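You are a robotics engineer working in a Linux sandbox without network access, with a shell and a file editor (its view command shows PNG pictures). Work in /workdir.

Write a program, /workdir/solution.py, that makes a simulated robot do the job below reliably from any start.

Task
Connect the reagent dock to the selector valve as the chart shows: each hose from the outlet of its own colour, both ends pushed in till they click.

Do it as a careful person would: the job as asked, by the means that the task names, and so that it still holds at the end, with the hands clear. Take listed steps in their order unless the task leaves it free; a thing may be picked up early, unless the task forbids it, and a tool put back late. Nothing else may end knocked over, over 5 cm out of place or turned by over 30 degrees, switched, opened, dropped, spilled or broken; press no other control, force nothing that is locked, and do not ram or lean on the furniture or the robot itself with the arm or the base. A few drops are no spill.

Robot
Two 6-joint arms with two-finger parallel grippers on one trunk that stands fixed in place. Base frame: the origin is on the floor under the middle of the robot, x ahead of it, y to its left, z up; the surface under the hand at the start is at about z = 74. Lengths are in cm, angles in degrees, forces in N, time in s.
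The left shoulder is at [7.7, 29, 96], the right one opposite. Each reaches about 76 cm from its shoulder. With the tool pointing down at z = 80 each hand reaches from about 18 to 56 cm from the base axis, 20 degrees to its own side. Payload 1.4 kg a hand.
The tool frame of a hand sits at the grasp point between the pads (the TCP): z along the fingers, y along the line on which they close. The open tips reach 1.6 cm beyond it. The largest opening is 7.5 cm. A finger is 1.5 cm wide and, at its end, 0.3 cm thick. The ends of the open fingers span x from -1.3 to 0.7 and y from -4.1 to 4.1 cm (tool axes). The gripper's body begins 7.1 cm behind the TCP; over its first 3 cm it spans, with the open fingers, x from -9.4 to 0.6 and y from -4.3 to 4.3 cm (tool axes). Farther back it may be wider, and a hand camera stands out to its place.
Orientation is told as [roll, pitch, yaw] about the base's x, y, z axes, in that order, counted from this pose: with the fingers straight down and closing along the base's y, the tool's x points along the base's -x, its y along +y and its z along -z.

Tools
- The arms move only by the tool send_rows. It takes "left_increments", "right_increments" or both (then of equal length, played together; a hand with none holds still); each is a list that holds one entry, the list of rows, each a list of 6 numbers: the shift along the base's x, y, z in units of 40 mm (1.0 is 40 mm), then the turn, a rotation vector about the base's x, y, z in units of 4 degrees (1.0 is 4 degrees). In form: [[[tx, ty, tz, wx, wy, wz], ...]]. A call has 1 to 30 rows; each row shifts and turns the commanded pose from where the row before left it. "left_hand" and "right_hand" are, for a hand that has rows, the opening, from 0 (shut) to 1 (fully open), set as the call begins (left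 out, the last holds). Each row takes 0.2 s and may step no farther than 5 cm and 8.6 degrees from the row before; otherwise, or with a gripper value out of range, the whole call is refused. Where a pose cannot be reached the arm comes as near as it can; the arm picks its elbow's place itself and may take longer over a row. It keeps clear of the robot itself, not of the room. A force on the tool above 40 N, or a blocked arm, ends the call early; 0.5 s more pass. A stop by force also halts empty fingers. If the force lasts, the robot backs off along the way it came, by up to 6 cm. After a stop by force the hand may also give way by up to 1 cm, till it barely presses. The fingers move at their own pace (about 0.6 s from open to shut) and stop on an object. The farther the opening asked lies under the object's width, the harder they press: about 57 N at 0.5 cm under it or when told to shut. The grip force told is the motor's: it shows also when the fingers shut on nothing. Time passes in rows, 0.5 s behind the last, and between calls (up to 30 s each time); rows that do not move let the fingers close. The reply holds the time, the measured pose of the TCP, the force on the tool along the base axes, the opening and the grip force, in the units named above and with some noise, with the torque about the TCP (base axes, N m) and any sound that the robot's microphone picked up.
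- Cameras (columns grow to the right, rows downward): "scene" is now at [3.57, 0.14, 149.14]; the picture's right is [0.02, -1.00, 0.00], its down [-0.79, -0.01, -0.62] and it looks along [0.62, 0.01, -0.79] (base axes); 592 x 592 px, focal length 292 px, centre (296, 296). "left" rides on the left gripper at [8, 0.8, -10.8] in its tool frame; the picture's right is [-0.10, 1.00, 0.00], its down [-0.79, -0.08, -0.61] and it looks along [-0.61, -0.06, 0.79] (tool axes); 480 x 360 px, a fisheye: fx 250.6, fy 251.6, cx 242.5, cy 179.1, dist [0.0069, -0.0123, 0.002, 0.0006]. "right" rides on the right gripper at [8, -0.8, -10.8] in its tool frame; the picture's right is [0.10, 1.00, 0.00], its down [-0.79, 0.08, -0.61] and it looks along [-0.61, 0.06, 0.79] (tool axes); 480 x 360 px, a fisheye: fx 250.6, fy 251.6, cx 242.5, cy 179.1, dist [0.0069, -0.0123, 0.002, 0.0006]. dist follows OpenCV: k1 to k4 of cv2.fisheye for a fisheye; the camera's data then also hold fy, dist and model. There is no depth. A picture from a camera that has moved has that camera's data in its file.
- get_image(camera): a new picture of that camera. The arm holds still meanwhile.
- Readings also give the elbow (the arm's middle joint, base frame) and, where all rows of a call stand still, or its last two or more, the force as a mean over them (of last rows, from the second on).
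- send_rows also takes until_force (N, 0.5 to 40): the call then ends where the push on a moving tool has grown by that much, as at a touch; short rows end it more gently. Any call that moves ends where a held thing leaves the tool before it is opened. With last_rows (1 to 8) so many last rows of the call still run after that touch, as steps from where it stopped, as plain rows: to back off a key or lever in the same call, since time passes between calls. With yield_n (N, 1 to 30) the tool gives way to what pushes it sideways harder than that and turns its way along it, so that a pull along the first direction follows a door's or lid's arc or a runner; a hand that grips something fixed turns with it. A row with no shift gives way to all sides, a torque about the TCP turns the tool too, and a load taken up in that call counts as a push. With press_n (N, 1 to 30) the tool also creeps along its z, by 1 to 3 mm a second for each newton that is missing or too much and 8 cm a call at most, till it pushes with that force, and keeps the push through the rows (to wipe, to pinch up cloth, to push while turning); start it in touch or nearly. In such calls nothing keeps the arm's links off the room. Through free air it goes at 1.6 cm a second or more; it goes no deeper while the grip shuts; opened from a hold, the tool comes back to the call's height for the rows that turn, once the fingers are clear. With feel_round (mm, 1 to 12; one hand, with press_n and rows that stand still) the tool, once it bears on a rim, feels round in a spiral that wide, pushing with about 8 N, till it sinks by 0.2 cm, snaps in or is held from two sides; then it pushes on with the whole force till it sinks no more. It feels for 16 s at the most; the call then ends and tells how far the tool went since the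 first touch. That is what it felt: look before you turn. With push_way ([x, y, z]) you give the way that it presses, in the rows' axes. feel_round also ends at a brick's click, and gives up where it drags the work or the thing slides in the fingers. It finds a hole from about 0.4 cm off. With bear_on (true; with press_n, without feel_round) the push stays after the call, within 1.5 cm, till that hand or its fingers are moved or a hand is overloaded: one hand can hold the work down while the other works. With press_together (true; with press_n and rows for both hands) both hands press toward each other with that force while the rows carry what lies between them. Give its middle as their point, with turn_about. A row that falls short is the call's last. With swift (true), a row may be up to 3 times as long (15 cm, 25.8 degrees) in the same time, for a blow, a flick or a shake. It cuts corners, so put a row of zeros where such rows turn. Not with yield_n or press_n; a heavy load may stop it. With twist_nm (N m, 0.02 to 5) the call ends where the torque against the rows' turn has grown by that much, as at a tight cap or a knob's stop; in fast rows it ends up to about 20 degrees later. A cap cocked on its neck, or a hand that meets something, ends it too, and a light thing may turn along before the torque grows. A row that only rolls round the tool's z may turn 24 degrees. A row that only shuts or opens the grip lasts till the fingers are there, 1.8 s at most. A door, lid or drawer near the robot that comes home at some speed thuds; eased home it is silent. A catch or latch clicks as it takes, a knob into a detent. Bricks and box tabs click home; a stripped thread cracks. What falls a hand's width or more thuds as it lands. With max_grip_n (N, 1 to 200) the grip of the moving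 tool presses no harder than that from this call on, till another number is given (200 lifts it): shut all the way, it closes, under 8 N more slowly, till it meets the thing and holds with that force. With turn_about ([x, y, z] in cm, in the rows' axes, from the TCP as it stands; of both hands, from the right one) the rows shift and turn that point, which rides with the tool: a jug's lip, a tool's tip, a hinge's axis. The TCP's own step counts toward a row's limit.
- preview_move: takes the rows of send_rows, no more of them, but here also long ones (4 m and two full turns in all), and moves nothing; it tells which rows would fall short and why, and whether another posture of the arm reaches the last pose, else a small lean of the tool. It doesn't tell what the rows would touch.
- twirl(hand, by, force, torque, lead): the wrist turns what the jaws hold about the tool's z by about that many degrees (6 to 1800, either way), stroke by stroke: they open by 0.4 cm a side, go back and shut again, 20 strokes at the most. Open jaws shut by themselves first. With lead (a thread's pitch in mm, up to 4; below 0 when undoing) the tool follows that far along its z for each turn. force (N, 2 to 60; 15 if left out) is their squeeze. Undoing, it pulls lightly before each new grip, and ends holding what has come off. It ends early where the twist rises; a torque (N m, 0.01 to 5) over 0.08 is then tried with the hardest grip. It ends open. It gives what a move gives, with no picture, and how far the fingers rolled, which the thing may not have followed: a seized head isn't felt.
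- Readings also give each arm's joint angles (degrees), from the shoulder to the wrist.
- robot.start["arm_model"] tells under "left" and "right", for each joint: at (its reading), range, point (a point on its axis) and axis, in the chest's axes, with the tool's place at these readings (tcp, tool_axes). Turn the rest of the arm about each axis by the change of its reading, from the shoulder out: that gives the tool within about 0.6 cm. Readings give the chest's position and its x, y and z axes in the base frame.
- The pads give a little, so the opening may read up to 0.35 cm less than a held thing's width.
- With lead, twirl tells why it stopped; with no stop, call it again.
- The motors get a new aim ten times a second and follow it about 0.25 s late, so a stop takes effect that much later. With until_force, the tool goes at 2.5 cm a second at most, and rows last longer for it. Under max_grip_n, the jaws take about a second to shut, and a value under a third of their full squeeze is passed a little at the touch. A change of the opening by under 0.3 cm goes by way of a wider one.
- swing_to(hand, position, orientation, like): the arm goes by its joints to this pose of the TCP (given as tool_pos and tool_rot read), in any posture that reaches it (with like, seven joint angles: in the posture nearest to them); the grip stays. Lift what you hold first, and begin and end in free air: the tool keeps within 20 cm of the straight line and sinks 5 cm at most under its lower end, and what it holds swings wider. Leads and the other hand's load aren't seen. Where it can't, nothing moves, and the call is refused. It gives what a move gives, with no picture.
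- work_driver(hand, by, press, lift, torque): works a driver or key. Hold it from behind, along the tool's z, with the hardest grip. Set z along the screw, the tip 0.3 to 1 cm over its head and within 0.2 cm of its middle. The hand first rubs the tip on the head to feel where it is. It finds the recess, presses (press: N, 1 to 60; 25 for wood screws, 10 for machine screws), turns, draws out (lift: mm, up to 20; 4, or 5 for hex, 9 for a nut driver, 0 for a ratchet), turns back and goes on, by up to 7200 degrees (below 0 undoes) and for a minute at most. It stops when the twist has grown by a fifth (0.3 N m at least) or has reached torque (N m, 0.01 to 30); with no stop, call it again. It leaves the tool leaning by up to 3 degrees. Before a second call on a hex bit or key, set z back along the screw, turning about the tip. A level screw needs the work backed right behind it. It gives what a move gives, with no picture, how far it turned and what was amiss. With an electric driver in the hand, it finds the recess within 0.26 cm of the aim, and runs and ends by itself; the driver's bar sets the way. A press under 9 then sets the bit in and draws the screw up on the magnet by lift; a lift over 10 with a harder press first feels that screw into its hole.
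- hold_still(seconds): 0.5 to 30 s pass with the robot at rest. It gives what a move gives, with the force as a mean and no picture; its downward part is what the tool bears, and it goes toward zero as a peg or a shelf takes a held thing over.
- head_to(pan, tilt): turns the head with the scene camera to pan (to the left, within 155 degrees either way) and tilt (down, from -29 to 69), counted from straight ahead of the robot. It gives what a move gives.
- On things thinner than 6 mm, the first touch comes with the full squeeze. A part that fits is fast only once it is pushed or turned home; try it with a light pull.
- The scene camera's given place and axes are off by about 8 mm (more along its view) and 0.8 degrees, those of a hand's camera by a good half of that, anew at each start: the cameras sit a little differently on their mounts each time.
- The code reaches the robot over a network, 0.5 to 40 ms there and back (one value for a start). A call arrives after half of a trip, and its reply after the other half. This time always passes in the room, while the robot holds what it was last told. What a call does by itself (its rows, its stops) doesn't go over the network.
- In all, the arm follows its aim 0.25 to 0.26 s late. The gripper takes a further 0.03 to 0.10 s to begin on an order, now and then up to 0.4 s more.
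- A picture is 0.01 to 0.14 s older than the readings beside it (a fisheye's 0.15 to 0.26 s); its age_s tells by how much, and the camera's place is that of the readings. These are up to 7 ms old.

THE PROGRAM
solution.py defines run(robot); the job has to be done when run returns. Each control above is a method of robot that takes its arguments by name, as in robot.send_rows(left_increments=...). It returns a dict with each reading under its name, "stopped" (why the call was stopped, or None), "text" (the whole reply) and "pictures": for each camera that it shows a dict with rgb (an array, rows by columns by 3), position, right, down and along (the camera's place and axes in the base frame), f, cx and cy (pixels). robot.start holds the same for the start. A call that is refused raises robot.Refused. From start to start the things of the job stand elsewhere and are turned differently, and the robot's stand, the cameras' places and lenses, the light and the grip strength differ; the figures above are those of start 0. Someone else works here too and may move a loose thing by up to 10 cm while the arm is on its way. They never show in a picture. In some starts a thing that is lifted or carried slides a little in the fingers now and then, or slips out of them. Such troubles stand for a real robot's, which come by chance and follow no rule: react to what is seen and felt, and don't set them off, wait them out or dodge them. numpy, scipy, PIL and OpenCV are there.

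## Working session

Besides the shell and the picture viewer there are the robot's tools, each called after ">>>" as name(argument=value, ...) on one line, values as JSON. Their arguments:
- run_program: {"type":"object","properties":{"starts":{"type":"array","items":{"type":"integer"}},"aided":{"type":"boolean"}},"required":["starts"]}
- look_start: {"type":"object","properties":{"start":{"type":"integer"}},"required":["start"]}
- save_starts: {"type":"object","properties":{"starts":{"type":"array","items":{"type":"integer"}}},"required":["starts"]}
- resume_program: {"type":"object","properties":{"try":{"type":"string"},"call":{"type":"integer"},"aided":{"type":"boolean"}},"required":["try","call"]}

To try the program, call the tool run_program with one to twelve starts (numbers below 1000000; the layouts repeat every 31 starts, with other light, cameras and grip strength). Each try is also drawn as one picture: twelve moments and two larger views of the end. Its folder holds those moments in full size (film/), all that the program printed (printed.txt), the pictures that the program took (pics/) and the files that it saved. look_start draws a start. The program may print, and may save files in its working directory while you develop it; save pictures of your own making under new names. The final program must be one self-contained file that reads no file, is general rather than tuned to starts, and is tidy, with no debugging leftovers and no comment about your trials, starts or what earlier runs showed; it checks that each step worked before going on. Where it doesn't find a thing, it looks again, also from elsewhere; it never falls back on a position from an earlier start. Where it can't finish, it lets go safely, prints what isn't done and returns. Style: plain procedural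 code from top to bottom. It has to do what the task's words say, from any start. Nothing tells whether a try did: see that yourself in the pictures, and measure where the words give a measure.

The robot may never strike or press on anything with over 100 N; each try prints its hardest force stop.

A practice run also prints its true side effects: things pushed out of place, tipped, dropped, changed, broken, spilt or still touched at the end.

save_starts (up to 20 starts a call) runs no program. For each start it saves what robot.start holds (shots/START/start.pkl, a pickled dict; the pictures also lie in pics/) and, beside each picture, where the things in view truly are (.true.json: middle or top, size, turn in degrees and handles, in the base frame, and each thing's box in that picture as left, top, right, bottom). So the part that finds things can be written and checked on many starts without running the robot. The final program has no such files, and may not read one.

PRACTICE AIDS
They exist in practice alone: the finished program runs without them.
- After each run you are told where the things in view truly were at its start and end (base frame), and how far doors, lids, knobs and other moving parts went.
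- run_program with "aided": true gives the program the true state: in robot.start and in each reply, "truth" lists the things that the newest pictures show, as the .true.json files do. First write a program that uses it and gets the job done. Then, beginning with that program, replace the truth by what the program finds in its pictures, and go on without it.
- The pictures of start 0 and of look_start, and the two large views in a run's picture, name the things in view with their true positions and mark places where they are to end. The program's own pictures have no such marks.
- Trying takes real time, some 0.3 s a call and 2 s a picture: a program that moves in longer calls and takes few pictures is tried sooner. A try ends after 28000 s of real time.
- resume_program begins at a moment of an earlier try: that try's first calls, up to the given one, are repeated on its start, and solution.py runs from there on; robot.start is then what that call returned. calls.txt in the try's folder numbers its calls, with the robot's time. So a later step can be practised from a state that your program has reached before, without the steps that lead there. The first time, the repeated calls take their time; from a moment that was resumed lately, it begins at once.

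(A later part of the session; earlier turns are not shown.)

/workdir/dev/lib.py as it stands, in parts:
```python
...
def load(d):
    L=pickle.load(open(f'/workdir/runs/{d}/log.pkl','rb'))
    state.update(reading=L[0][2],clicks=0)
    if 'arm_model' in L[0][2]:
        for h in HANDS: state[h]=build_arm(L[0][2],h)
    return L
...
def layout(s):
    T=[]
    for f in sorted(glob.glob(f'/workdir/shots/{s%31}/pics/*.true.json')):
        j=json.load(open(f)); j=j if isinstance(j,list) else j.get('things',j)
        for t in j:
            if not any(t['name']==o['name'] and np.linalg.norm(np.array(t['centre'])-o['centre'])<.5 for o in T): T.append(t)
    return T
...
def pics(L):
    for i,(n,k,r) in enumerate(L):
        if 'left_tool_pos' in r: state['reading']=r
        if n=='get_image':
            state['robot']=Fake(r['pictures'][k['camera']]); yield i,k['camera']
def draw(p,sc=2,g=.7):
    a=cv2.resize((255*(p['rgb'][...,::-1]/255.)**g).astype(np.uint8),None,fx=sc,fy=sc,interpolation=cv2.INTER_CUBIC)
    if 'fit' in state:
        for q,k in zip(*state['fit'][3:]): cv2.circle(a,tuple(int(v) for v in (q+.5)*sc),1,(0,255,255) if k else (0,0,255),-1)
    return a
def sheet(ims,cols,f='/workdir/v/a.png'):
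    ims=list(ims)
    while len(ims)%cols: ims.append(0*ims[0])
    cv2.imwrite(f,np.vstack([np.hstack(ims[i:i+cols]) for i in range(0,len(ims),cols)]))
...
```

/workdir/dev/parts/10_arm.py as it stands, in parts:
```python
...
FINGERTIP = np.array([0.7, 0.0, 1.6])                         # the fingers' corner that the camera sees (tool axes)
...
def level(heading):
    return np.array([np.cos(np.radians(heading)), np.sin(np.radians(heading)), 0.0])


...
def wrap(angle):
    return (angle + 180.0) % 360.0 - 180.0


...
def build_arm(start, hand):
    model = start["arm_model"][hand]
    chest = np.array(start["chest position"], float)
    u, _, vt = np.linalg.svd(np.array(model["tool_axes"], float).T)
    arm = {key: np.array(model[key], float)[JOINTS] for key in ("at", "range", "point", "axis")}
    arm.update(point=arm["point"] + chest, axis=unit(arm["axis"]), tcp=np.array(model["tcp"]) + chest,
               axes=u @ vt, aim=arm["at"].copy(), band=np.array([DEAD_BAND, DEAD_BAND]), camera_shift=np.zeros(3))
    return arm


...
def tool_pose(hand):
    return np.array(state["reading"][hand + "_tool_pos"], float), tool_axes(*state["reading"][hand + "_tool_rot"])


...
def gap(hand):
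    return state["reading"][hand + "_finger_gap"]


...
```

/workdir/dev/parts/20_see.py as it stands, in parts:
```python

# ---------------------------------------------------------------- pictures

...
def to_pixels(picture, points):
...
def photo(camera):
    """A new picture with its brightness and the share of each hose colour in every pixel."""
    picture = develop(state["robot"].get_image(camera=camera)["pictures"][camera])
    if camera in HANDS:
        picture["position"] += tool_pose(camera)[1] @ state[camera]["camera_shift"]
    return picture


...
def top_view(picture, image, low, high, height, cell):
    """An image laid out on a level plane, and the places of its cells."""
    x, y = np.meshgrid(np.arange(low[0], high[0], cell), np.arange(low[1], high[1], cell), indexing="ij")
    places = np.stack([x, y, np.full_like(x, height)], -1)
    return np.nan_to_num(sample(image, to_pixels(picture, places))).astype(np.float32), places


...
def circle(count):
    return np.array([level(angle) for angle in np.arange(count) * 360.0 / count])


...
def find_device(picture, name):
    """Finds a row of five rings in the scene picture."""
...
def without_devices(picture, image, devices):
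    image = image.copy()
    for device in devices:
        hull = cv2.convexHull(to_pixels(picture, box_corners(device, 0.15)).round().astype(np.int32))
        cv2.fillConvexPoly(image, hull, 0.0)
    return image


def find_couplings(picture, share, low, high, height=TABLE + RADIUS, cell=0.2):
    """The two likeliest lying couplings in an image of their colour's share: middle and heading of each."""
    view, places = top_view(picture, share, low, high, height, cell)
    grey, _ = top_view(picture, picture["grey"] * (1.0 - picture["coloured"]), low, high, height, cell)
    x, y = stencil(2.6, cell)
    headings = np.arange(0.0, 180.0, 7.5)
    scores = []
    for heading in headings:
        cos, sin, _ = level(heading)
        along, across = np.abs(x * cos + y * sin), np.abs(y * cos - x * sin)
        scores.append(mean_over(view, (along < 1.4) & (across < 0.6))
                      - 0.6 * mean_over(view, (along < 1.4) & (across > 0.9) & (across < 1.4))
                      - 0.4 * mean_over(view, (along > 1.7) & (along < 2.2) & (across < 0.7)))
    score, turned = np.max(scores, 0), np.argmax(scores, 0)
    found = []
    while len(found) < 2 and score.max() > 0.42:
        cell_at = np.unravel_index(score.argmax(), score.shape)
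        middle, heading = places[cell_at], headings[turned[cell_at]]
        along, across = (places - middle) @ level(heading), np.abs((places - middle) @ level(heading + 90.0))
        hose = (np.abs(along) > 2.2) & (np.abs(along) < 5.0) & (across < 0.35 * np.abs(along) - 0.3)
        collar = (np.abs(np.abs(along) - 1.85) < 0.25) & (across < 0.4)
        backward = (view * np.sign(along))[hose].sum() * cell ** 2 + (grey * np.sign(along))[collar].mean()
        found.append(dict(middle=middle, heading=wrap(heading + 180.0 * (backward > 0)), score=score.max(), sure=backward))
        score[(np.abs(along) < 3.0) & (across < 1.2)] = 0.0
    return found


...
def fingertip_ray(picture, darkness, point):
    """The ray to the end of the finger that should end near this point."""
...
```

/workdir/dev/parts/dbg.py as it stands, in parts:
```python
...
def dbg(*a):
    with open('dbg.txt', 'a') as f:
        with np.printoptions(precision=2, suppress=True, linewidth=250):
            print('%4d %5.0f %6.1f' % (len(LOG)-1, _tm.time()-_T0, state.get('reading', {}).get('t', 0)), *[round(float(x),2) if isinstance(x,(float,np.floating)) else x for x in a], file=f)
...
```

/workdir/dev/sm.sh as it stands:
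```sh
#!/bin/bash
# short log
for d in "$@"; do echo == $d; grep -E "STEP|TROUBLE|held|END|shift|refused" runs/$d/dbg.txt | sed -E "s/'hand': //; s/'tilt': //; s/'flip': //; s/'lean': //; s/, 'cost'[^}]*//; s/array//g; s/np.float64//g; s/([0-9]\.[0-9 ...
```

```bash
cd /workdir && cat > dev/feel.py <<'E'
import re,sys,numpy as np
num=lambda s:[float(x) for x in re.findall(r'-?\d+\.?\d*(?:e-?\d+)?',s)]
for d in sys.argv[1:]:
    print('==',d); sw=[]; out=[]
    for l in open(f'/workdir/runs/{d}/dbg.txt'):
        w=l.split()
        if w[3]=='STEP': tag=w[4][:3]+' '+w[5][0]+' '+('L' if "'left'" in l else 'R')
        if w[3]=='feel':
            v=num(l.split('feel')[1]); sw.append(v)
        if w[3]=='push': snap='snap' in l; npush=npush+1 if not sw_done else 1; sw_done=False
        if w[3]=='wide' and sw: out.append((tag,sw,None,0)); sw=[]
        if w[3]=='feel': sw_done=True; npush=0
        if w[3]=='ease':
            v=num(l.split('ease')[1]); out.append((tag,sw,v,npush)); sw=[]
    for k,(tag,sw,v,n) in enumerate(out):
        fin=next((o[2] for o in out[k:] if o[0]==tag and o[2] and len(o[2])>8 and o[2][8]<81.7),None)
        t=sw[-1]; t0=sw[0]
        s=f'{tag} n={len(sw)} cmd {t[0]:+.1f} at {t[1]:+.2f} z0 {max(x[3] for x in sw):+.2f} dz {t[3]-max(x[3] for x in sw):+.2f}'
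        if fin and len(t)>6 and len(t0)>6: s+=f' | true start dx {t0[4]-fin[6]:+.1f} dy {t0[5]-fin[7]:+.1f} end dx {t[4]-fin[6]:+.1f} dy {t[5]-fin[7]:+.1f} z {t[6]} tilt {t[8]:.0f} bias {t0[1]-(t0[4]-fin[6]):+.2f}'
        print(s,'pushes',n,'OK' if v and len(v)>8 and v[8]<81.7 else '--')
E
python3 dev/feel.py 021_start{0,1,4,11}
```

```text
== 021_start0
pur d L n=10 cmd +1.1 at +0.54 z0 -0.21 dz -0.02 | true start dx -0.5 dy -0.3 end dx +1.0 dy -0.4 z 82.6 tilt 1 bias -0.46 pushes 0 --
pur d L n=3 cmd -0.3 at -0.43 z0 -0.12 dz -0.38 | true start dx -0.4 dy +0.0 end dx +0.1 dy +0.0 z 82.3 tilt 1 bias -0.49 pushes 1 OK
pur v R n=6 cmd +0.3 at +0.04 z0 -0.04 dz -0.38 | true start dx -0.8 dy +0.2 end dx +0.1 dy +0.0 z 82.3 tilt 7 bias -0.04 pushes 1 OK
gre v R n=4 cmd -0.1 at -0.41 z0 -0.11 dz -0.38 | true start dx -0.3 dy -0.1 end dx +0.1 dy +0.0 z 82.3 tilt 1 bias -0.50 pushes 1 OK
gre d L n=10 cmd +1.1 at +0.66 z0 -0.15 dz -0.03 | true start dx -0.4 dy -0.3 end dx +1.0 dy -0.2 z 82.6 tilt 1 bias -0.33 pushes 0 --
gre d L n=4 cmd -0.1 at -0.39 z0 -0.17 dz -0.40 | true start dx -0.6 dy +0.0 end dx -0.1 dy +0.0 z 82.3 tilt 1 bias -0.28 pushes 1 OK
ora d L n=10 cmd +1.1 at +0.64 z0 -0.14 dz -0.01 | true start dx -0.4 dy -0.2 end dx +1.0 dy -0.4 z 82.6 tilt 1 bias -0.37 pushes 0 --
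ora d L n=5 cmd +0.1 at -0.41 z0 -0.17 dz -0.46 | true start dx -0.5 dy -0.1 end dx +0.0 dy +0.0 z 82.2 tilt 1 bias -0.40 pushes 1 OK
ora v R n=10 cmd +1.1 at +0.67 z0 -0.13 dz +0.00 | true start dx -0.1 dy +0.2 end dx +1.2 dy +0.5 z 82.6 tilt 2 bias -0.64 pushes 0 --
ora v R n=3 cmd -0.3 at -0.75 z0 -0.35 dz -0.41 | true start dx +0.0 dy +0.0 end dx +0.0 dy +0.0 z 82.0 tilt 1 bias -0.72 pushes 1 OK
blu v R n=3 cmd -0.3 at -0.55 z0 -0.07 dz -0.42 | true start dx -0.2 dy +0.0 end dx +0.1 dy +0.0 z 82.3 tilt 1 bias -0.57 pushes 1 OK
blu d L n=10 cmd +1.1 at +0.47 z0 -0.33 dz -0.02 | true start dx -0.4 dy -0.3 end dx +1.1 dy -0.3 z 82.7 tilt 3 bias -0.57 pushes 0 --
blu d L n=2 cmd -0.5 at -0.62 z0 -0.16 dz -0.31 | true start dx -0.3 dy +0.1 end dx -0.1 dy +0.0 z 82.3 tilt 3 bias -0.55 pushes 1 OK
red v R n=4 cmd -0.1 at -0.57 z0 -0.46 dz -0.33 | true start dx +0.0 dy +0.0 end dx +0.0 dy +0.0 z 82.0 tilt 2 bias -0.57 pushes 1 OK
red d L n=10 cmd +1.1 at +0.75 z0 -0.11 dz -0.01 | true start dx -0.5 dy -0.4 end dx +1.0 dy -0.7 z 82.6 tilt 2 bias -0.24 pushes 0 --
red d L n=4 cmd -0.1 at -0.44 z0 -0.06 dz -0.34 | true start dx -0.5 dy -0.2 end dx -0.1 dy +0.0 z 82.3 tilt 1 bias -0.32 pushes 2 OK
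== 021_start1
pur d L n=4 cmd -0.1 at -0.49 z0 -0.34 dz -0.36 | true start dx -0.5 dy +0.0 end dx -0.1 dy +0.0 z 82.3 tilt 2 bias -0.39 pushes 1 OK
pur v R n=10 cmd +1.1 at +0.86 z0 -0.01 dz +0.00 | true start dx -0.5 dy +0.2 end dx +1.2 dy +0.2 z 82.6 tilt 1 bias -0.32 pushes 0 --
pur v R n=4 cmd -0.1 at -0.37 z0 -0.11 dz -0.39 | true start dx -0.4 dy +0.0 end dx +0.0 dy +0.0 z 82.2 tilt 1 bias -0.31 pushes 1 OK
gre v R n=4 cmd -0.1 at -0.34 z0 -0.02 dz -0.39 | true start dx -0.4 dy +0.0 end dx +0.0 dy +0.0 z 82.2 tilt 2 bias -0.30 pushes 1 OK
gre d L n=4 cmd -0.1 at -0.54 z0 -0.29 dz -0.39 | true start dx -0.5 dy -0.1 end dx +0.0 dy +0.0 z 82.2 tilt 3 bias -0.56 pushes 1 OK
blu v R n=3 cmd -0.3 at -0.41 z0 +0.01 dz -0.37 | true start dx -0.3 dy -0.1 end dx +0.0 dy +0.0 z 82.3 tilt 0 bias -0.41 pushes 1 OK
blu d L n=2 cmd -0.5 at -0.66 z0 -0.35 dz -0.26 | true start dx -0.3 dy -0.1 end dx +0.0 dy +0.0 z 82.4 tilt 4 bias -0.58 pushes 1 OK
ora d L n=6 cmd +0.3 at -0.38 z0 -0.28 dz -0.67 | true start dx -0.6 dy -0.1 end dx +0.0 dy +0.0 z 82.0 tilt 2 bias -0.32 pushes 1 OK
ora v R n=3 cmd -0.3 at -0.22 z0 +0.07 dz -0.39 | true start dx -0.4 dy +0.0 end dx +0.0 dy -0.1 z 82.3 tilt 2 bias -0.18 pushes 1 OK
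red v R n=5 cmd +0.1 at -0.15 z0 -0.01 dz -0.58 | true start dx -0.5 dy -0.1 end dx +0.1 dy +0.0 z 82.0 tilt 2 bias -0.17 pushes 1 OK
red d L n=5 cmd +0.1 at -0.42 z0 -0.23 dz -0.43 | true start dx -0.6 dy -0.1 end dx +0.0 dy -0.1 z 82.2 tilt 3 bias -0.31 pushes 1 OK
== 021_start4
pur d L n=5 cmd +0.1 at -0.13 z0 -0.22 dz -0.40 | true start dx -0.8 dy +0.1 end dx +0.0 dy +0.0 z 82.3 tilt 0 bias -0.08 pushes 1 OK
pur v R n=7 cmd +0.5 at -0.07 z0 +0.04 dz -0.59 | true start dx -0.6 dy +0.1 end dx +0.1 dy +0.0 z 82.0 tilt 5 bias -0.25 pushes 1 OK
ora d L n=4 cmd -0.1 at -0.47 z0 -0.22 dz -0.34 | true start dx -0.5 dy +0.2 end dx +0.0 dy +0.0 z 82.3 tilt 1 bias -0.36 pushes 1 OK
ora v R n=5 cmd +0.1 at -0.24 z0 -0.03 dz -0.57 | true start dx -0.4 dy -0.1 end dx +0.1 dy +0.0 z 82.1 tilt 2 bias -0.32 pushes 1 OK
blu v R n=4 cmd -0.1 at -0.78 z0 -0.03 dz -0.02 | true start dx -0.4 dy +0.1 end dx -0.3 dy +0.1 z 82.7 tilt 3 bias -0.48 pushes 2 --
blu v R n=10 cmd +1.1 at +0.05 z0 -0.20 dz -0.02 | true start dx -0.6 dy +0.2 end dx +0.2 dy +0.6 z 82.6 tilt 2 bias -0.28 pushes 0 --
blu v R n=7 cmd +0.5 at -0.26 z0 +0.04 dz -0.39 | true start dx -0.5 dy -0.2 end dx +0.1 dy -0.2 z 82.3 tilt 1 bias -0.39 pushes 2 OK
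blu d L n=4 cmd -0.1 at -0.18 z0 -0.26 dz -0.28 | true start dx -0.7 dy +0.0 end dx +0.0 dy +0.0 z 82.4 tilt 0 bias -0.14 pushes 1 OK
red v R n=4 cmd -0.1 at -0.83 z0 +0.01 dz -0.02 | true start dx -0.7 dy +0.2 end dx -0.7 dy +0.2 z 82.6 tilt 1 bias -0.25 pushes 2 --
red v R n=6 cmd +0.3 at -0.47 z0 +0.07 dz -0.08 | true start dx -0.5 dy +0.3 end dx -0.3 dy +0.4 z 82.7 tilt 2 bias -0.17 pushes 2 --
red v R n=4 cmd -0.1 at -0.69 z0 -0.14 dz -0.01 | true start dx -0.8 dy +0.0 end dx -0.7 dy +0.0 z 82.6 tilt 1 bias +0.03 pushes 2 --
red v R n=5 cmd +0.1 at -0.56 z0 +0.02 dz -0.05 | true start dx -0.4 dy +0.0 end dx -0.3 dy +0.1 z 82.6 tilt 1 bias -0.33 pushes 2 OK
red d L n=5 cmd +0.1 at -0.20 z0 -0.23 dz -0.27 | true start dx -0.7 dy +0.0 end dx +0.0 dy +0.0 z 82.4 tilt 1 bias -0.19 pushes 1 OK
gre d L n=5 cmd +0.1 at +0.07 z0 -0.14 dz -0.33 | true start dx -0.8 dy +0.0 end dx +0.1 dy +0.0 z 82.3 tilt 3 bias +0.07 pushes 1 OK
== 021_start11
pur d L n=10 cmd +1.1 at +0.64 z0 -0.39 dz -0.01 | true start dx -0.8 dy +0.2 end dx +0.9 dy +0.2 z 82.6 tilt 1 bias -0.22 pushes 0 --
pur d L n=10 cmd +1.1 at +0.63 z0 -0.28 dz -0.02 | true start dx -0.9 dy +0.5 end dx +0.7 dy +0.4 z 82.6 tilt 1 bias -0.02 pushes 0 --
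pur d L n=5 cmd +0.1 at -0.20 z0 -0.30 dz -0.42 | true start dx -0.8 dy +0.1 end dx +0.0 dy +0.0 z 82.2 tilt 1 bias -0.07 pushes 1 OK
pur v R n=2 cmd -0.5 at -0.17 z0 -0.50 dz -0.25 | true start dx +0.0 dy -0.1 end dx +0.0 dy +0.0 z 82.0 tilt 0 bias -0.23 pushes 0 OK
gre v R n=10 cmd +1.1 at +0.61 z0 +0.07 dz -0.01 | true start dx -0.7 dy +0.2 end dx +0.7 dy +0.2 z 82.6 tilt 1 bias -0.12 pushes 0 --
gre v R n=10 cmd +1.1 at +0.64 z0 +0.10 dz +0.00 | true start dx -0.5 dy +0.4 end dx +0.8 dy +0.2 z 82.6 tilt 1 bias -0.33 pushes 0 --
gre v R n=7 cmd +0.5 at +0.05 z0 +0.06 dz -0.41 | true start dx -0.6 dy -0.2 end dx +0.1 dy +0.0 z 82.2 tilt 1 bias -0.04 pushes 1 OK
gre d L n=10 cmd +1.1 at +0.73 z0 -0.34 dz -0.04 | true start dx -0.6 dy +0.2 end dx +0.9 dy +0.2 z 82.6 tilt 2 bias -0.20 pushes 0 --
gre d L n=10 cmd +1.1 at +0.70 z0 -0.37 dz -0.11 | true start dx -0.7 dy +0.3 end dx +0.9 dy +0.3 z 82.6 tilt 2 bias -0.19 pushes 0 --
gre d L n=5 cmd +0.1 at -0.22 z0 -0.41 dz -0.33 | true start dx -0.7 dy +0.0 end dx +0.0 dy +0.0 z 82.3 tilt 1 bias -0.20 pushes 1 OK
ora d L n=7 cmd +0.5 at -0.16 z0 -0.35 dz -0.44 | true start dx -0.8 dy +0.1 end dx +0.1 dy +0.0 z 82.3 tilt 1 bias -0.26 pushes 1 OK
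ora v L n=5 cmd +0.1 at -0.50 z0 -0.30 dz -0.59 | true start dx -0.4 dy +0.0 end dx +0.0 dy +0.0 z 82.0 tilt 4 bias -0.53 pushes 1 OK
blu v R n=10 cmd +1.1 at +0.39 z0 +0.06 dz -0.02 | true start dx -0.4 dy +0.2 end dx +0.5 dy +0.3 z 82.7 tilt 2 bias -0.19 pushes 0 --
blu v R n=10 cmd +1.1 at +0.43 z0 +0.06 dz -0.01 | true start dx -0.4 dy +0.4 end dx +0.8 dy +0.5 z 82.6 tilt 1 bias -0.42 pushes 0 --
blu v R n=4 cmd -0.1 at -0.73 z0 +0.08 dz -0.05 | true start dx -0.4 dy +0.2 end dx -0.4 dy +0.2 z 82.6 tilt 1 bias -0.47 pushes 2 OK
blu d L n=10 cmd +1.1 at +0.62 z0 -0.41 dz -0.06 | true start dx -1.0 dy +0.2 end dx +0.6 dy +0.4 z 82.6 tilt 2 bias +0.05 pushes 0 --
blu d L n=10 cmd +1.1 at +0.73 z0 -0.32 dz -0.02 | true start dx -0.8 dy +0.7 end dx +0.8 dy +0.7 z 82.6 tilt 1 bias -0.14 pushes 0 --
blu d L n=5 cmd +0.1 at -0.26 z0 -0.45 dz -0.31 | true start dx -0.7 dy -0.1 end dx +0.0 dy +0.0 z 82.3 tilt 2 bias -0.27 pushes 1 OK
red v R n=5 cmd +0.1 at -0.23 z0 -0.06 dz -0.46 | true start dx -0.3 dy +0.0 end dx +0.1 dy +0.0 z 82.2 tilt 3 bias -0.33 pushes 1 OK
red d L n=5 cmd +0.1 at -0.20 z0 -0.32 dz -0.38 | true start dx -0.7 dy +0.2 end dx -0.1 dy +0.0 z 82.3 tilt 2 bias -0.14 pushes 1 OK
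```

```bash
cd /workdir && cl() { sed -E "s/array//g; s/np.float64//g; s/([0-9]\.[0-9][0-9])[0-9]+/\1/g; s/ +/ /g" | cut -c1-170| awk '{$2="";$3=""; print}'; }; awk '$1>=45 && $1<=98' runs/021_start4/dbg.txt | cl | grep -v parked; awk '$1>=45 && $1<=63' runs/021_start1/dbg.txt | cl;  grep parked runs/021_start4/dbg.txt | cl | head -4; cat > dev/pk.py <<'E'
# pk.py cols scale run:call ...   montage of logged pictures
import sys,pickle,cv2,numpy as np
cols,sc=int(sys.argv[1]),float(sys.argv[2]); ims=[]; C={}
for a in sys.argv[3:]:
    if ':' in a: d,a=a.split(':')
    if d not in C: C={d:pickle.load(open(f'/workdir/runs/{d}/log.pkl','rb'))}
    i=int(a)
    while C[d][i][0]!='get_image': i-=1
    n,k,r=C[d][i]; im=r['pictures'][k['camera']]['rgb'][...,::-1]
    if k['camera']=='scene': im=cv2.resize(im[215:455,116:436],(480,360),interpolation=cv2.INTER_CUBIC)
    im=cv2.resize((255*(im/255.)**.7).astype(np.uint8),None,fx=sc,fy=sc,interpolation=cv2.INTER_CUBIC)
    cv2.putText(im,f'{d[4:]} {i} {k["camera"]}',(4,14),0,.5,(0,255,255),1); ims.append(im)
while len(ims)%cols: ims.append(0*ims[0])
cv2.imwrite('/workdir/v/a.png',np.vstack([np.hstack(ims[i:i+cols]) for i in range(0,len(ims),cols)]))
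E
python3 dev/pk.py 3 0.95 021_start4:45 77 80 82 97 149 021_start1:62 161 021_start4:546
```

```text
45   STEP purple valve [40.85 -5. 74.7 ] -105.0 None ({'hand': 'right', 'tilt': 0.0, 'flip': False, 'lean': 0.0}, ([32.1, -9.8, 74.7]), -123.22) true ([39.7, -5.8
48   look (([39.8, -4.5, 72.7]), -96) score 0.9 1.41 agree 0.97 true ([39.7, -5.8, 74.7], -5.0, 90)
48   rooms [1.0, 1.6]
50   look (([39.62, -4.8 , 73.3 ]), -98) score 0.88 0.73 agree 0.87 true ([39.8, -5.8, 74.7], -5.0, 90)
53   down 0.0 1.74 10.6 [-0.5, 1.1, 13.7]
55   look (([39.71, -4.84, 73.07]), -98) score 0.89 0.83 agree 0.9 true ([39.8, -5.8, 74.7], -5.0, 90)
55   off 1.82 -0.73 -0.37
58   down 0.0 1.95 10.7 [-5.1, -2.4, 13.1]
60   look (([39.76, -4.78, 73.22]), -98) score 0.91 0.8 agree 0.87 true ([39.8, -5.7, 74.6], -3.0, 90)
60   off 1.65 -0.43 -0.13
63   down 0.0 1.56 7.8 [-9.3, -7.6, 9.8]
65   look (([39.85, -4.79, 73.14]), -95) score 0.89 0.46 agree 0.97 true ([39.9, -5.8, 74.6], -4.0, 90)
65   off 1.49 0.2 0.29
67   look (([39.69, -4.95, 72.96]), -100) score 0.94 0.59 agree 1.0 true ([39.7, -6.1, 74.7], -7.0, 90)
71   down 0.0 0.44 4.6 [-1.1, -2.9, 7.3]
77   STEP purple valve [ 31.35 -11. 74.7 ] -135.0 {'hand': 'left', 'tilt': 27.0, 'flip': False, 'lean': 0.0, 'cost': (0.0)} None true ([30.4, -11.8, 74.7], 166.0,
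80   look (([ 30.14, -12.31, 75.07]), -122) score 0.96 0.83 agree 1.0 true ([30.4, -11.8, 74.7], 166.0, 87)
80   rooms [1.0, 1.6]
82   TROUBLE the purple coupling is not where it was
87   STEP purple valve [ 33.1 -12.25 74.7 ] -105.0 {'hand': 'right', 'tilt': 27.0, 'flip': False, 'lean': 0.0, 'cost': (0.0)} None true ([32.0, -13.0, 74.7], -54
90   look (([ 31.73, -12.87, 73.36]), -113) score 0.9 0.82 agree 1.0 true ([32.0, -13.0, 74.7], -54.0, 88)
90   rooms [1.0, 1.6]
92   look (([ 30.73, -12.6 , 69.2 ]), -82) score 0.46 -0.05 agree 0.5 true ([32.0, -13.0, 74.7], -54.0, 88)
95   down 0.0 5.52 24.1 [-5.0, -3.6, 27.5]
97   look None score 0.62 -0.1 agree 0.47 true ([31.5, -13.3, 74.8], -174.0, 85)
97   TROUBLE the purple coupling is not where it was
45   STEP purple valve [ 49. -20.25 74.7 ] -82.5 {'hand': 'right', 'tilt': 27.0, 'flip': False, 'lean': 0.0, 'cost': (0.0)} None true ([47.1, -20.1, 74.6], 1.0, 9
48   look (([ 46.83, -19.88, 74.39]), -90) score 0.81 1.18 agree 0.6 true ([47.1, -20.1, 74.6], 1.0, 90)
48   rooms [1.6, 1.6]
50   look (([ 46.83, -19.81, 74.45]), -90) score 0.95 1.0 agree 1.0 true ([47.1, -20.1, 74.6], 1.0, 90)
52   down 0.0 4.3 20.5 [-15.7, -9.3, 23.2]
54   look (([ 46.84, -19.82, 74.21]), -90) score 0.93 1.0 agree 1.0 true ([47.1, -20.1, 74.6], 1.0, 90)
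54   off 4.39 -0.33 0.72
56   down 0.0 4.62 19.8 [-10.4, -5.8, 23.4]
58   look (([ 46.83, -19.8 , 74.2 ]), -90) score 0.93 0.98 agree 1.0 true ([47.1, -20.1, 74.6], 1.0, 90)
58   off 4.48 -0.34 0.76
60   down 0.0 4.65 20.5 [-11.1, -5.9, 23.9]
62   look (([ 46.84, -19.8 , 74.29]), -91) score 0.93 0.89 agree 1.0 true ([47.1, -20.1, 74.6], 1.0, 90)
62   off 4.42 -0.32 0.73
63   TROUBLE the arm was stopped: stopped in row 1 (right hand): the force on the tool passed its limit at 40 N (the readings are from after the stop); the comman
44   parked [ 0.13 0.2 -0.08] [ 0.22 -0.81 0.94 -1.37 0.69 -0.25] [0.6 1.35 0.68 1.25 1.06 0.85 0.46 1.4 0.98 2.29 0.53 0.59]
76   parked [ 0.27 -0.11 -0.15] [-0.01 -0.67 0.97 -1.53 0.31 0.12] [0.45 0.62 1.68 1.25 0.85 0.42 0.3 1.63 0.47 1.36 1.17 0.94]
86   parked [ 0.19 -0.04 -0.1 ] [ 0.18 -0.79 0.96 -1.36 0.01 0.58] [0.43 1.45 0.83 1.25 1.03 0.8 0.55 1.95 0.98 1.74 0.72 0.59]
101   parked [ 0.23 -0.09 -0.26] [-0.18 -0.47 1.06 -1.38 -0.14 -0.54] [0.32 1.06 1.07 1.25 0.17 0.57 0.46 0.28 0.47 2.5 0.89 1.7 ]
```

View /workdir/v/a.png

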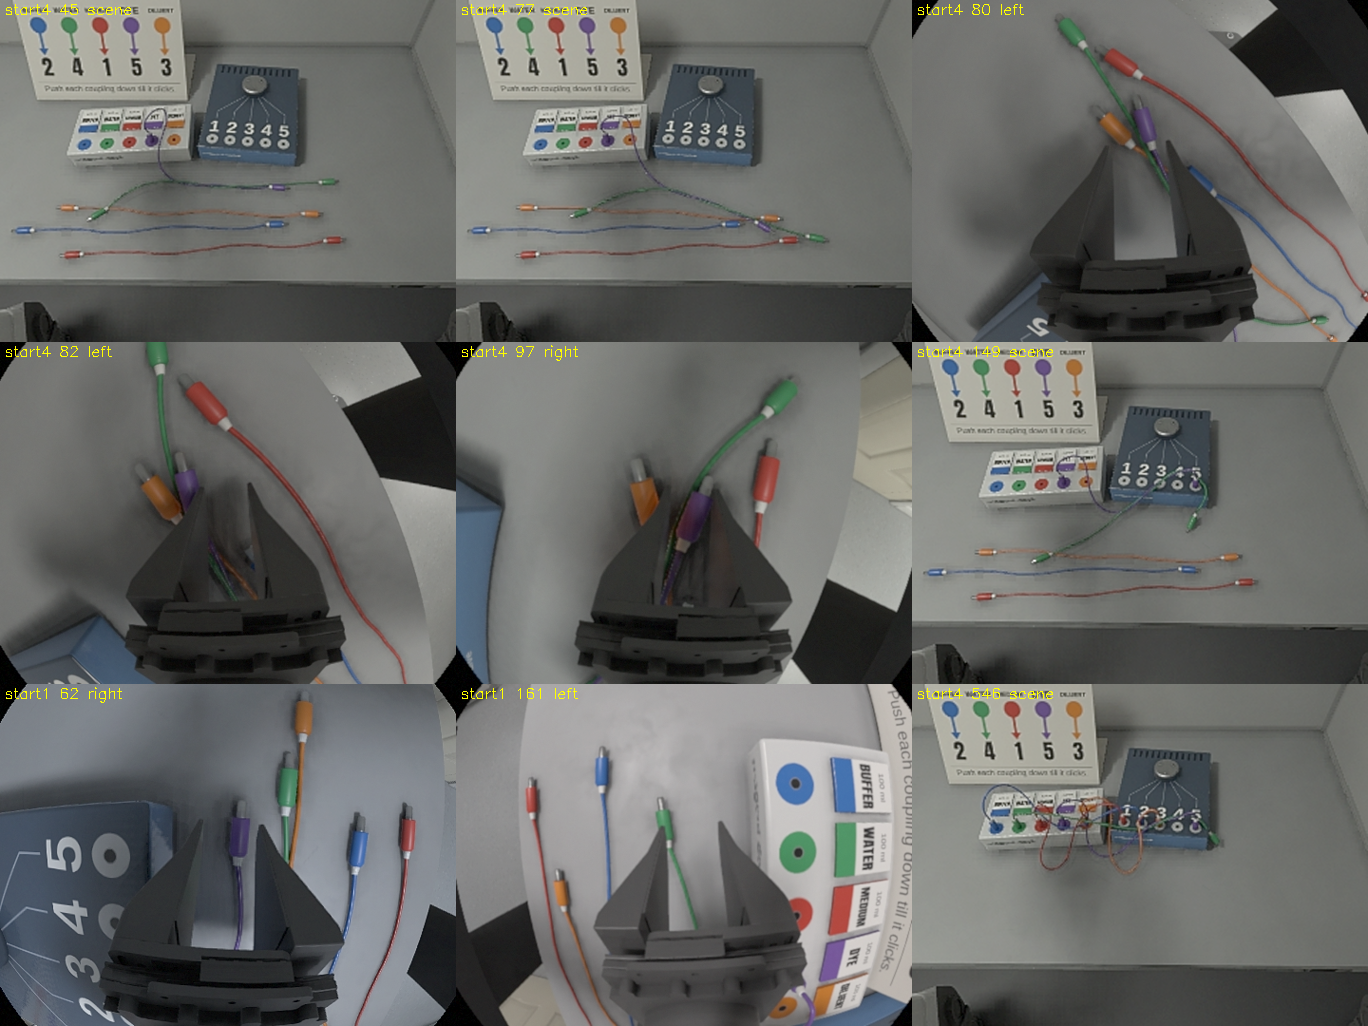

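```bash
cd /workdir && python3 - <<'E'
exec(open('/workdir/dev/lib.py').read())
for s in range(31):
    T=layout(s)
    H={t['name'].split()[0]:t for t in T if 'hose' in t['name']}
    print(s,' '.join(f"{c[0]}:{H[c]['centre'][0]:.0f}/{H[c]['foot_top_z'][1]-74:.1f}" if c in H else c[0]+':-' for c in ['purple','green','orange','blue','red']),end=' | ' if s%2==0 else '\n')
print(H['green'])
E
```

```text
Traceback (most recent call last):
  File "<stdin>", line 5, in <module>
  File "<stdin>", line 5, in <genexpr>
KeyError: 'foot_top_z'
```

```bash
cd /workdir && python3 - <<'E'
exec(open('/workdir/dev/lib.py').read())
for s in range(31):
    T=layout(s)
    H={t['name'].split()[0]:t for t in T if 'hose' in t['name']}
    if s==4: print(H['green'],H['red'])
    print(s,' '.join(f"{c[0]}:{H[c]['centre'][0]:.0f}/{H[c]['centre'][2]-74:.1f}" if c in H else c[0]+':-' for c in ['purple','green','orange','blue','red']),end=' | ' if s%2==0 else '\n')
ims=[]
for d in sorted(glob.glob('/workdir/runs/016_start*')):
    L=load(os.path.basename(d))
    for i,cam in pics(L):
        if cam=='scene':
            p=photo(cam); dock=find_device(p,'dock')
            if dock is None: continue
            m=dock['middle']; v=np.dstack([top_view(p,p['rgb'][...,k].astype(np.float32),m+[-32,-62,0],m+[2,28,0],74.3,.2)[0] for k in (2,1,0)])[::-1,::-1]
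            v=(255*(v/max(200,np.percentile(v,99.5))).clip(0,1)**.7).astype(np.uint8).copy(); cv2.putText(v,d[-7:],(3,165),0,.4,(0,0,0)); ims.append(v[:170,:450]); break
sheet(ims,3)
E
```

```text
0 p:45/0.3 g:45/0.3 o:40/0.3 b:32/0.4 r:32/0.3 | 1 p:47/0.3 g:44/0.3 o:38/0.4 b:37/0.3 r:29/0.3
2 p:42/0.3 g:38/0.3 o:34/0.3 b:31/0.3 r:28/0.3 | 3 p:41/0.3 g:41/0.3 o:36/0.3 b:29/0.3 r:28/0.3
{'name': 'green hose', 'centre': [40.3, 8.4, 74.5], 'corners': [[36.3, 30.3, 75.2], [34.8, 31.5, 75.1], [41.9, -16.4, 74.7], [41.9, -16.4, 74.7]], 'top_z': 75.2, 'box': [40, 114, 267, 175]} {'name': 'red hose', 'centre': [25.8, 10.2, 74.3], 'corners': [[24.5, 35.2, 74.7], [24.5, 35.2, 74.7], [27.6, -14.7, 74.6], [27.6, -14.7, 74.6]], 'top_z': 74.7, 'box': [17, 40, 293, 114]}
4 p:40/0.3 g:40/0.5 o:34/0.3 b:30/0.3 r:26/0.3 | 5 p:40/0.3 g:40/0.3 o:36/0.3 b:32/0.3 r:27/0.3
6 p:42/0.3 g:41/0.3 o:35/0.3 b:32/0.3 r:28/0.3 | 7 p:46/0.3 g:41/0.3 o:37/0.3 b:32/0.3 r:25/0.3
8 p:47/0.3 g:40/0.3 o:45/0.3 b:37/0.3 r:30/0.3 | 9 p:43/0.3 g:38/0.3 o:36/0.3 b:34/0.3 r:28/0.3
10 p:48/0.3 g:45/0.3 o:42/0.3 b:38/0.4 r:30/0.3 | 11 p:42/0.3 g:38/0.3 o:36/0.3 b:32/0.3 r:29/0.3
12 p:47/0.3 g:48/0.3 o:36/0.3 b:30/0.3 r:36/0.3 | 13 p:46/0.2 g:38/0.3 o:32/0.3 b:32/0.4 r:26/0.3
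14 p:47/0.3 g:44/0.3 o:39/0.3 b:34/0.3 r:29/0.3 | 15 p:43/0.3 g:38/0.3 o:35/0.3 b:28/0.3 r:23/0.3
16 p:41/0.3 g:41/0.4 o:34/0.3 b:24/0.4 r:26/0.3 | 17 p:44/0.3 g:38/0.3 o:34/0.3 b:29/0.3 r:26/0.3
18 p:46/0.3 g:39/0.3 o:35/0.3 b:32/0.3 r:28/0.3 | 19 p:45/0.3 g:42/0.3 o:40/0.3 b:29/0.3 r:34/0.3
20 p:42/0.3 g:38/0.3 o:35/0.3 b:32/0.3 r:28/0.3 | 21 p:41/0.3 g:42/0.3 o:32/0.3 b:30/0.3 r:32/0.4
22 p:44/0.3 g:39/0.3 o:40/0.4 b:37/0.4 r:34/0.3 | 23 p:50/0.3 g:44/0.3 o:40/0.3 b:38/0.3 r:27/0.3
24 p:48/0.3 g:39/0.3 o:35/0.3 b:39/0.3 r:34/0.7 | 25 p:41/0.3 g:40/0.3 o:34/0.3 b:27/0.4 r:27/0.3
26 p:42/0.3 g:44/0.2 o:42/0.4 b:37/0.4 r:31/0.3 | 27 p:41/0.3 g:44/0.3 o:41/0.3 b:29/0.3 r:34/0.3
28 p:41/0.3 g:38/0.3 o:36/0.3 b:32/0.3 r:24/0.3 | 29 p:47/0.3 g:46/0.3 o:40/0.3 b:36/0.3 r:29/0.3
30 p:47/0.3 g:45/0.4 o:40/0.3 b:41/0.4 r:32/0.3 | 
```

View /workdir/v/a.png

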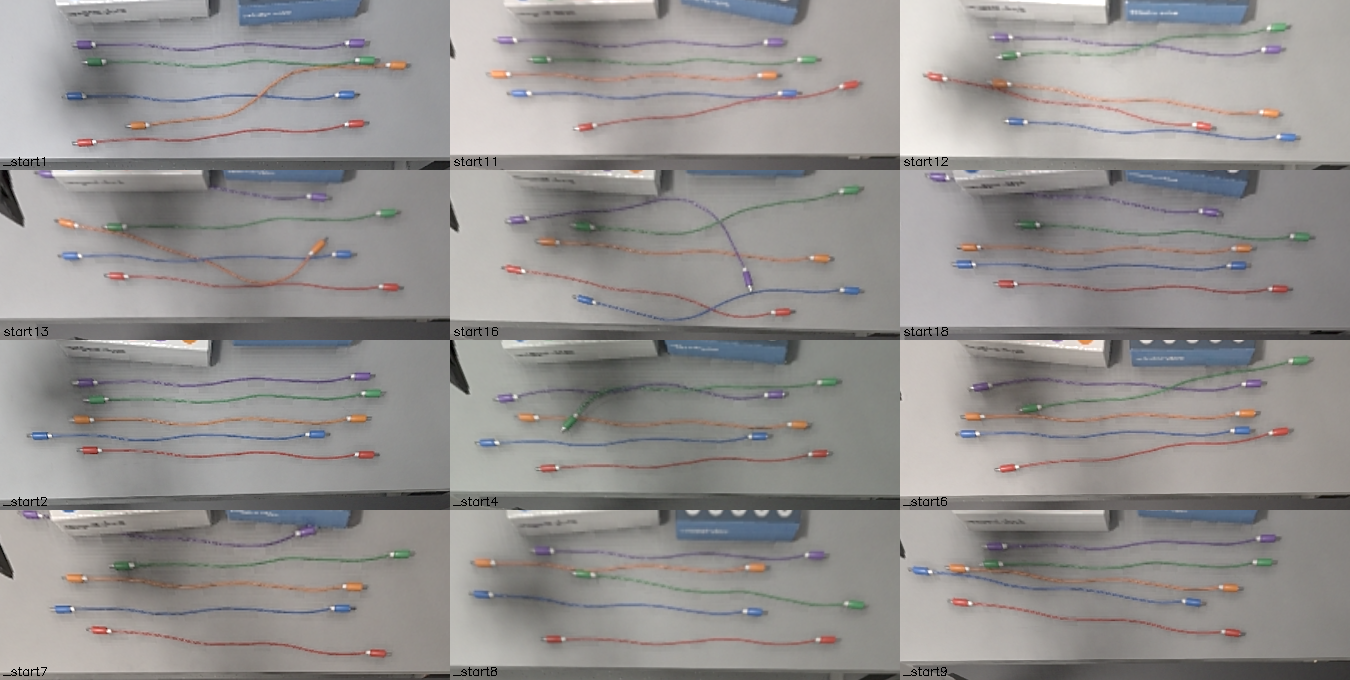

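```bash
cd /workdir && for s in 0 11; do dev/sm.sh 021_start$s | grep -E "shift|held|STEP" | awk '/shift/{print} /STEP/{h=($0~/left/)?"L":"R"} /held/{printf "%s a%s b%s g%s; ",h,$6,$8,$10}'; echo; done; cat > dev/t12.py <<'E'
exec(open('/workdir/dev/lib.py').read())
ims=[]
for d in sys.argv[1:]:
    L=load(d); bg={}
    for i,cam in pics(L):
        if i>7: break
        if cam not in bg: bg[cam]=photo(cam); continue
        p=photo(cam); dark=np.clip(1-p['grey']/bg[cam]['grey'],0,1); place,axes=tool_pose(cam)
        for side in (-1,1):
            e=place+axes@(FINGERTIP+[0,side*(gap(cam)/2+.16),0]); r=fingertip_ray(p,dark,e)
            u,v=to_pixels(p,e).round().astype(int); a=draw(p,3)
            cv2.circle(a,tuple(((to_pixels(p,e)+.5)*3).astype(int).tolist()),2,(255,0,0),-1)
            if r is not None: cv2.circle(a,tuple(((to_pixels(p,p['position']+10*r)+.5)*3).astype(int).tolist()),2,(0,0,255),-1)
            a=a[3*v-90:3*v+90,3*u-90:3*u+90].copy(); cv2.putText(a,f"{d[9:]} {cam} f{p['f']:.0f} g{gap(cam)}",(2,12),0,.4,(0,255,255)); ims.append(a)
sheet(ims,8)
E
python3 dev/t12.py 021_start{0,1,4,11}
```

```text
 5 12 5.0 camera shift left [0.16 0.1 0.72]
 6 14 5.0 camera shift right [-0.76 -0.37 0.98]
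L a0.67 b1.32 g1.22; R a0.47 b1.53 g1.21; R a0.73 b1.26 g1.22; L a0.77 b1.93 g1.18; L a0.54 b1.24 g1.2; R a0.88 b0.92 g1.2; R a0.84 b1.16 g1.17; L a0.69 b1.11 g1.22; R a0.94 b1.11 g1.21; L a0.83 b1.35 g1.18; 
 5 13 5.4 camera shift left [ 0.34 -0.57 0.41]
 6 16 5.4 camera shift right [-0.43 0.2 0.89]
L a0.57 b1.5 g1.19; R a0.35 b1.48 g1.19; R a0.41 b1.32 g1.17; L a0.69 b1.58 g1.19; L a0.56 b1.35 g1.19; L a0.71 b1.6 g1.25; R a0.8 b1.38 g1.18; L a0.68 b1.38 g1.16; R a0.68 b0.96 g1.19; L a0.41 b1.6 g1.19; 
```

View /workdir/v/a.png

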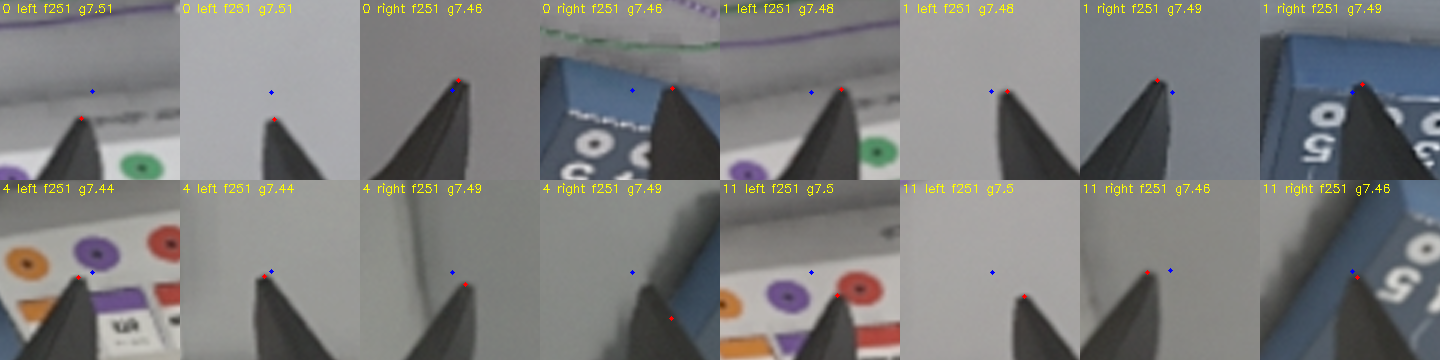

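```bash
cd /workdir && python3 - <<'E'
def rep(f,a,b):
    s=open(f).read(); assert a in s,a; open(f,'w').write(s.replace(a,b))
B='dev/parts/20_see.py'
rep(B,'''        found.append(dict(middle=middle, heading=wrap(heading + 180.0 * (backward > 0)), score=score.max(), sure=backward))
''','''        heading = trail_heading(view, places - middle, heading + 180.0 * (backward > 0))
        found.append(dict(middle=middle, heading=heading, score=score.max(), sure=backward))
''')
rep(B,'def find_couplings(','''def trail_heading(view, offsets, heading):
    """A coupling's heading, refined by the line that it forms with the first of its hose."""
    for width in (1.5, 1.1):
        along, across = offsets @ level(heading), offsets @ level(heading + 90.0)
        near = (along > -4.0) & (along < 1.3) & (np.abs(across) < width)
        heading += np.degrees(np.arctan(np.polyfit(along[near], across[near], 1, w=view[near] + 1e-6)[0]))
    return wrap(heading)


def find_couplings(''')
E
cat > dev/t13.py <<'E'
exec(open('/workdir/dev/lib.py').read())
E=[];D=[]
for d in sys.argv[1:]:
    L=load(d); dev=None; seen=set()
    for i,cam in pics(L):
        if cam!='scene': continue
        p=photo(cam)
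        if dev is None: dev=[find_device(p,n) for n in ('dock','valve')]
        for t in L[i][2]['truth']:
            if 'coupling' in t['name'] and t['centre'][2]<75.2 and (tuple(t['centre']) not in seen):
                seen.add(tuple(t['centre'])); c=np.array(t['centre']); col=t['name'].split()[0]
                h=[x for x in L[i][2]['truth'] if x['name']==col+' hose'][0]
                f=find_couplings(p,without_devices(p,p['share'][col],dev),c-9,c+9,cell=.25)
                if not f: print(d,i,col,c,'none'); continue
                e=(f[0]['heading']-t['yaw'])%180-90
                E.append(e)
                if abs(e)>7 or abs(f[0]['sure'])<.35: print(d,i,col,c,t['yaw'],t['tilt'],round(f[0]['heading']),round(e),round(f[0]['sure'],2))
print(len(E),np.median(E),np.percentile(np.abs(E),[50,80,90,95]))
E
python3 dev/t13.py 021_start{0,1,4,11}
```

```text
021_start4 9 green [33.3 33.1 74.8] -148.0 83 139 17 -0.55
021_start4 45 green [33.  34.6 74.7] -143.0 89 129 2 -0.09
021_start4 45 purple [39.7 -5.8 74.7] -5.0 90 -100 -5 0.34
021_start4 77 green [33.3 28.8 74.6] -158.0 90 113 1 -0.09
021_start4 77 purple [ 30.4 -11.8  74.7] 166.0 87 -125 -21 0.36
021_start4 77 orange [34.5 41.  74.7] 0.0 90 85 -5 -0.3
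021_start4 87 green [32.8 28.5 74.6] -157.0 90 -70 -3 0.14
021_start4 87 purple [ 32.  -13.   74.7] -54.0 88 -107 37 0.92
021_start4 87 orange [34.5 40.6 74.6] 0.0 90 85 -5 -0.31
021_start4 87 orange [ 34.2 -13.9  74.7] 11.0 94 -87 -8 0.52
021_start4 102 green [33.  28.3 74.6] -160.0 90 106 -4 -0.2
021_start4 102 purple [ 31.2 -13.2  74.7] 178.0 86 -101 -9 0.85
021_start4 102 orange [ 34.3 -13.7  74.6] -160.0 90 -66 4 0.25
021_start4 149 green [32.7 27.4 74.6] -154.0 90 112 -4 -0.04
021_start4 465 green [31.2 27.7 74.7] 38.0 91 -56 -4 0.18
021_start11 9 orange [35.8 43.3 74.7] 1.0 90 83 -8 -0.25
021_start11 9 orange [ 35.6 -11.2  74.6] 0.0 90 -89 1 0.27
021_start11 327 orange [35.1 -9.4 74.6] -38.0 90 -129 -1 0.22
021_start11 569 red [23.  23.3 74.6] -133.0 90 139 2 -0.25
99 1.0870344452957283 [2.88 4.23 5.2  7.87]
```

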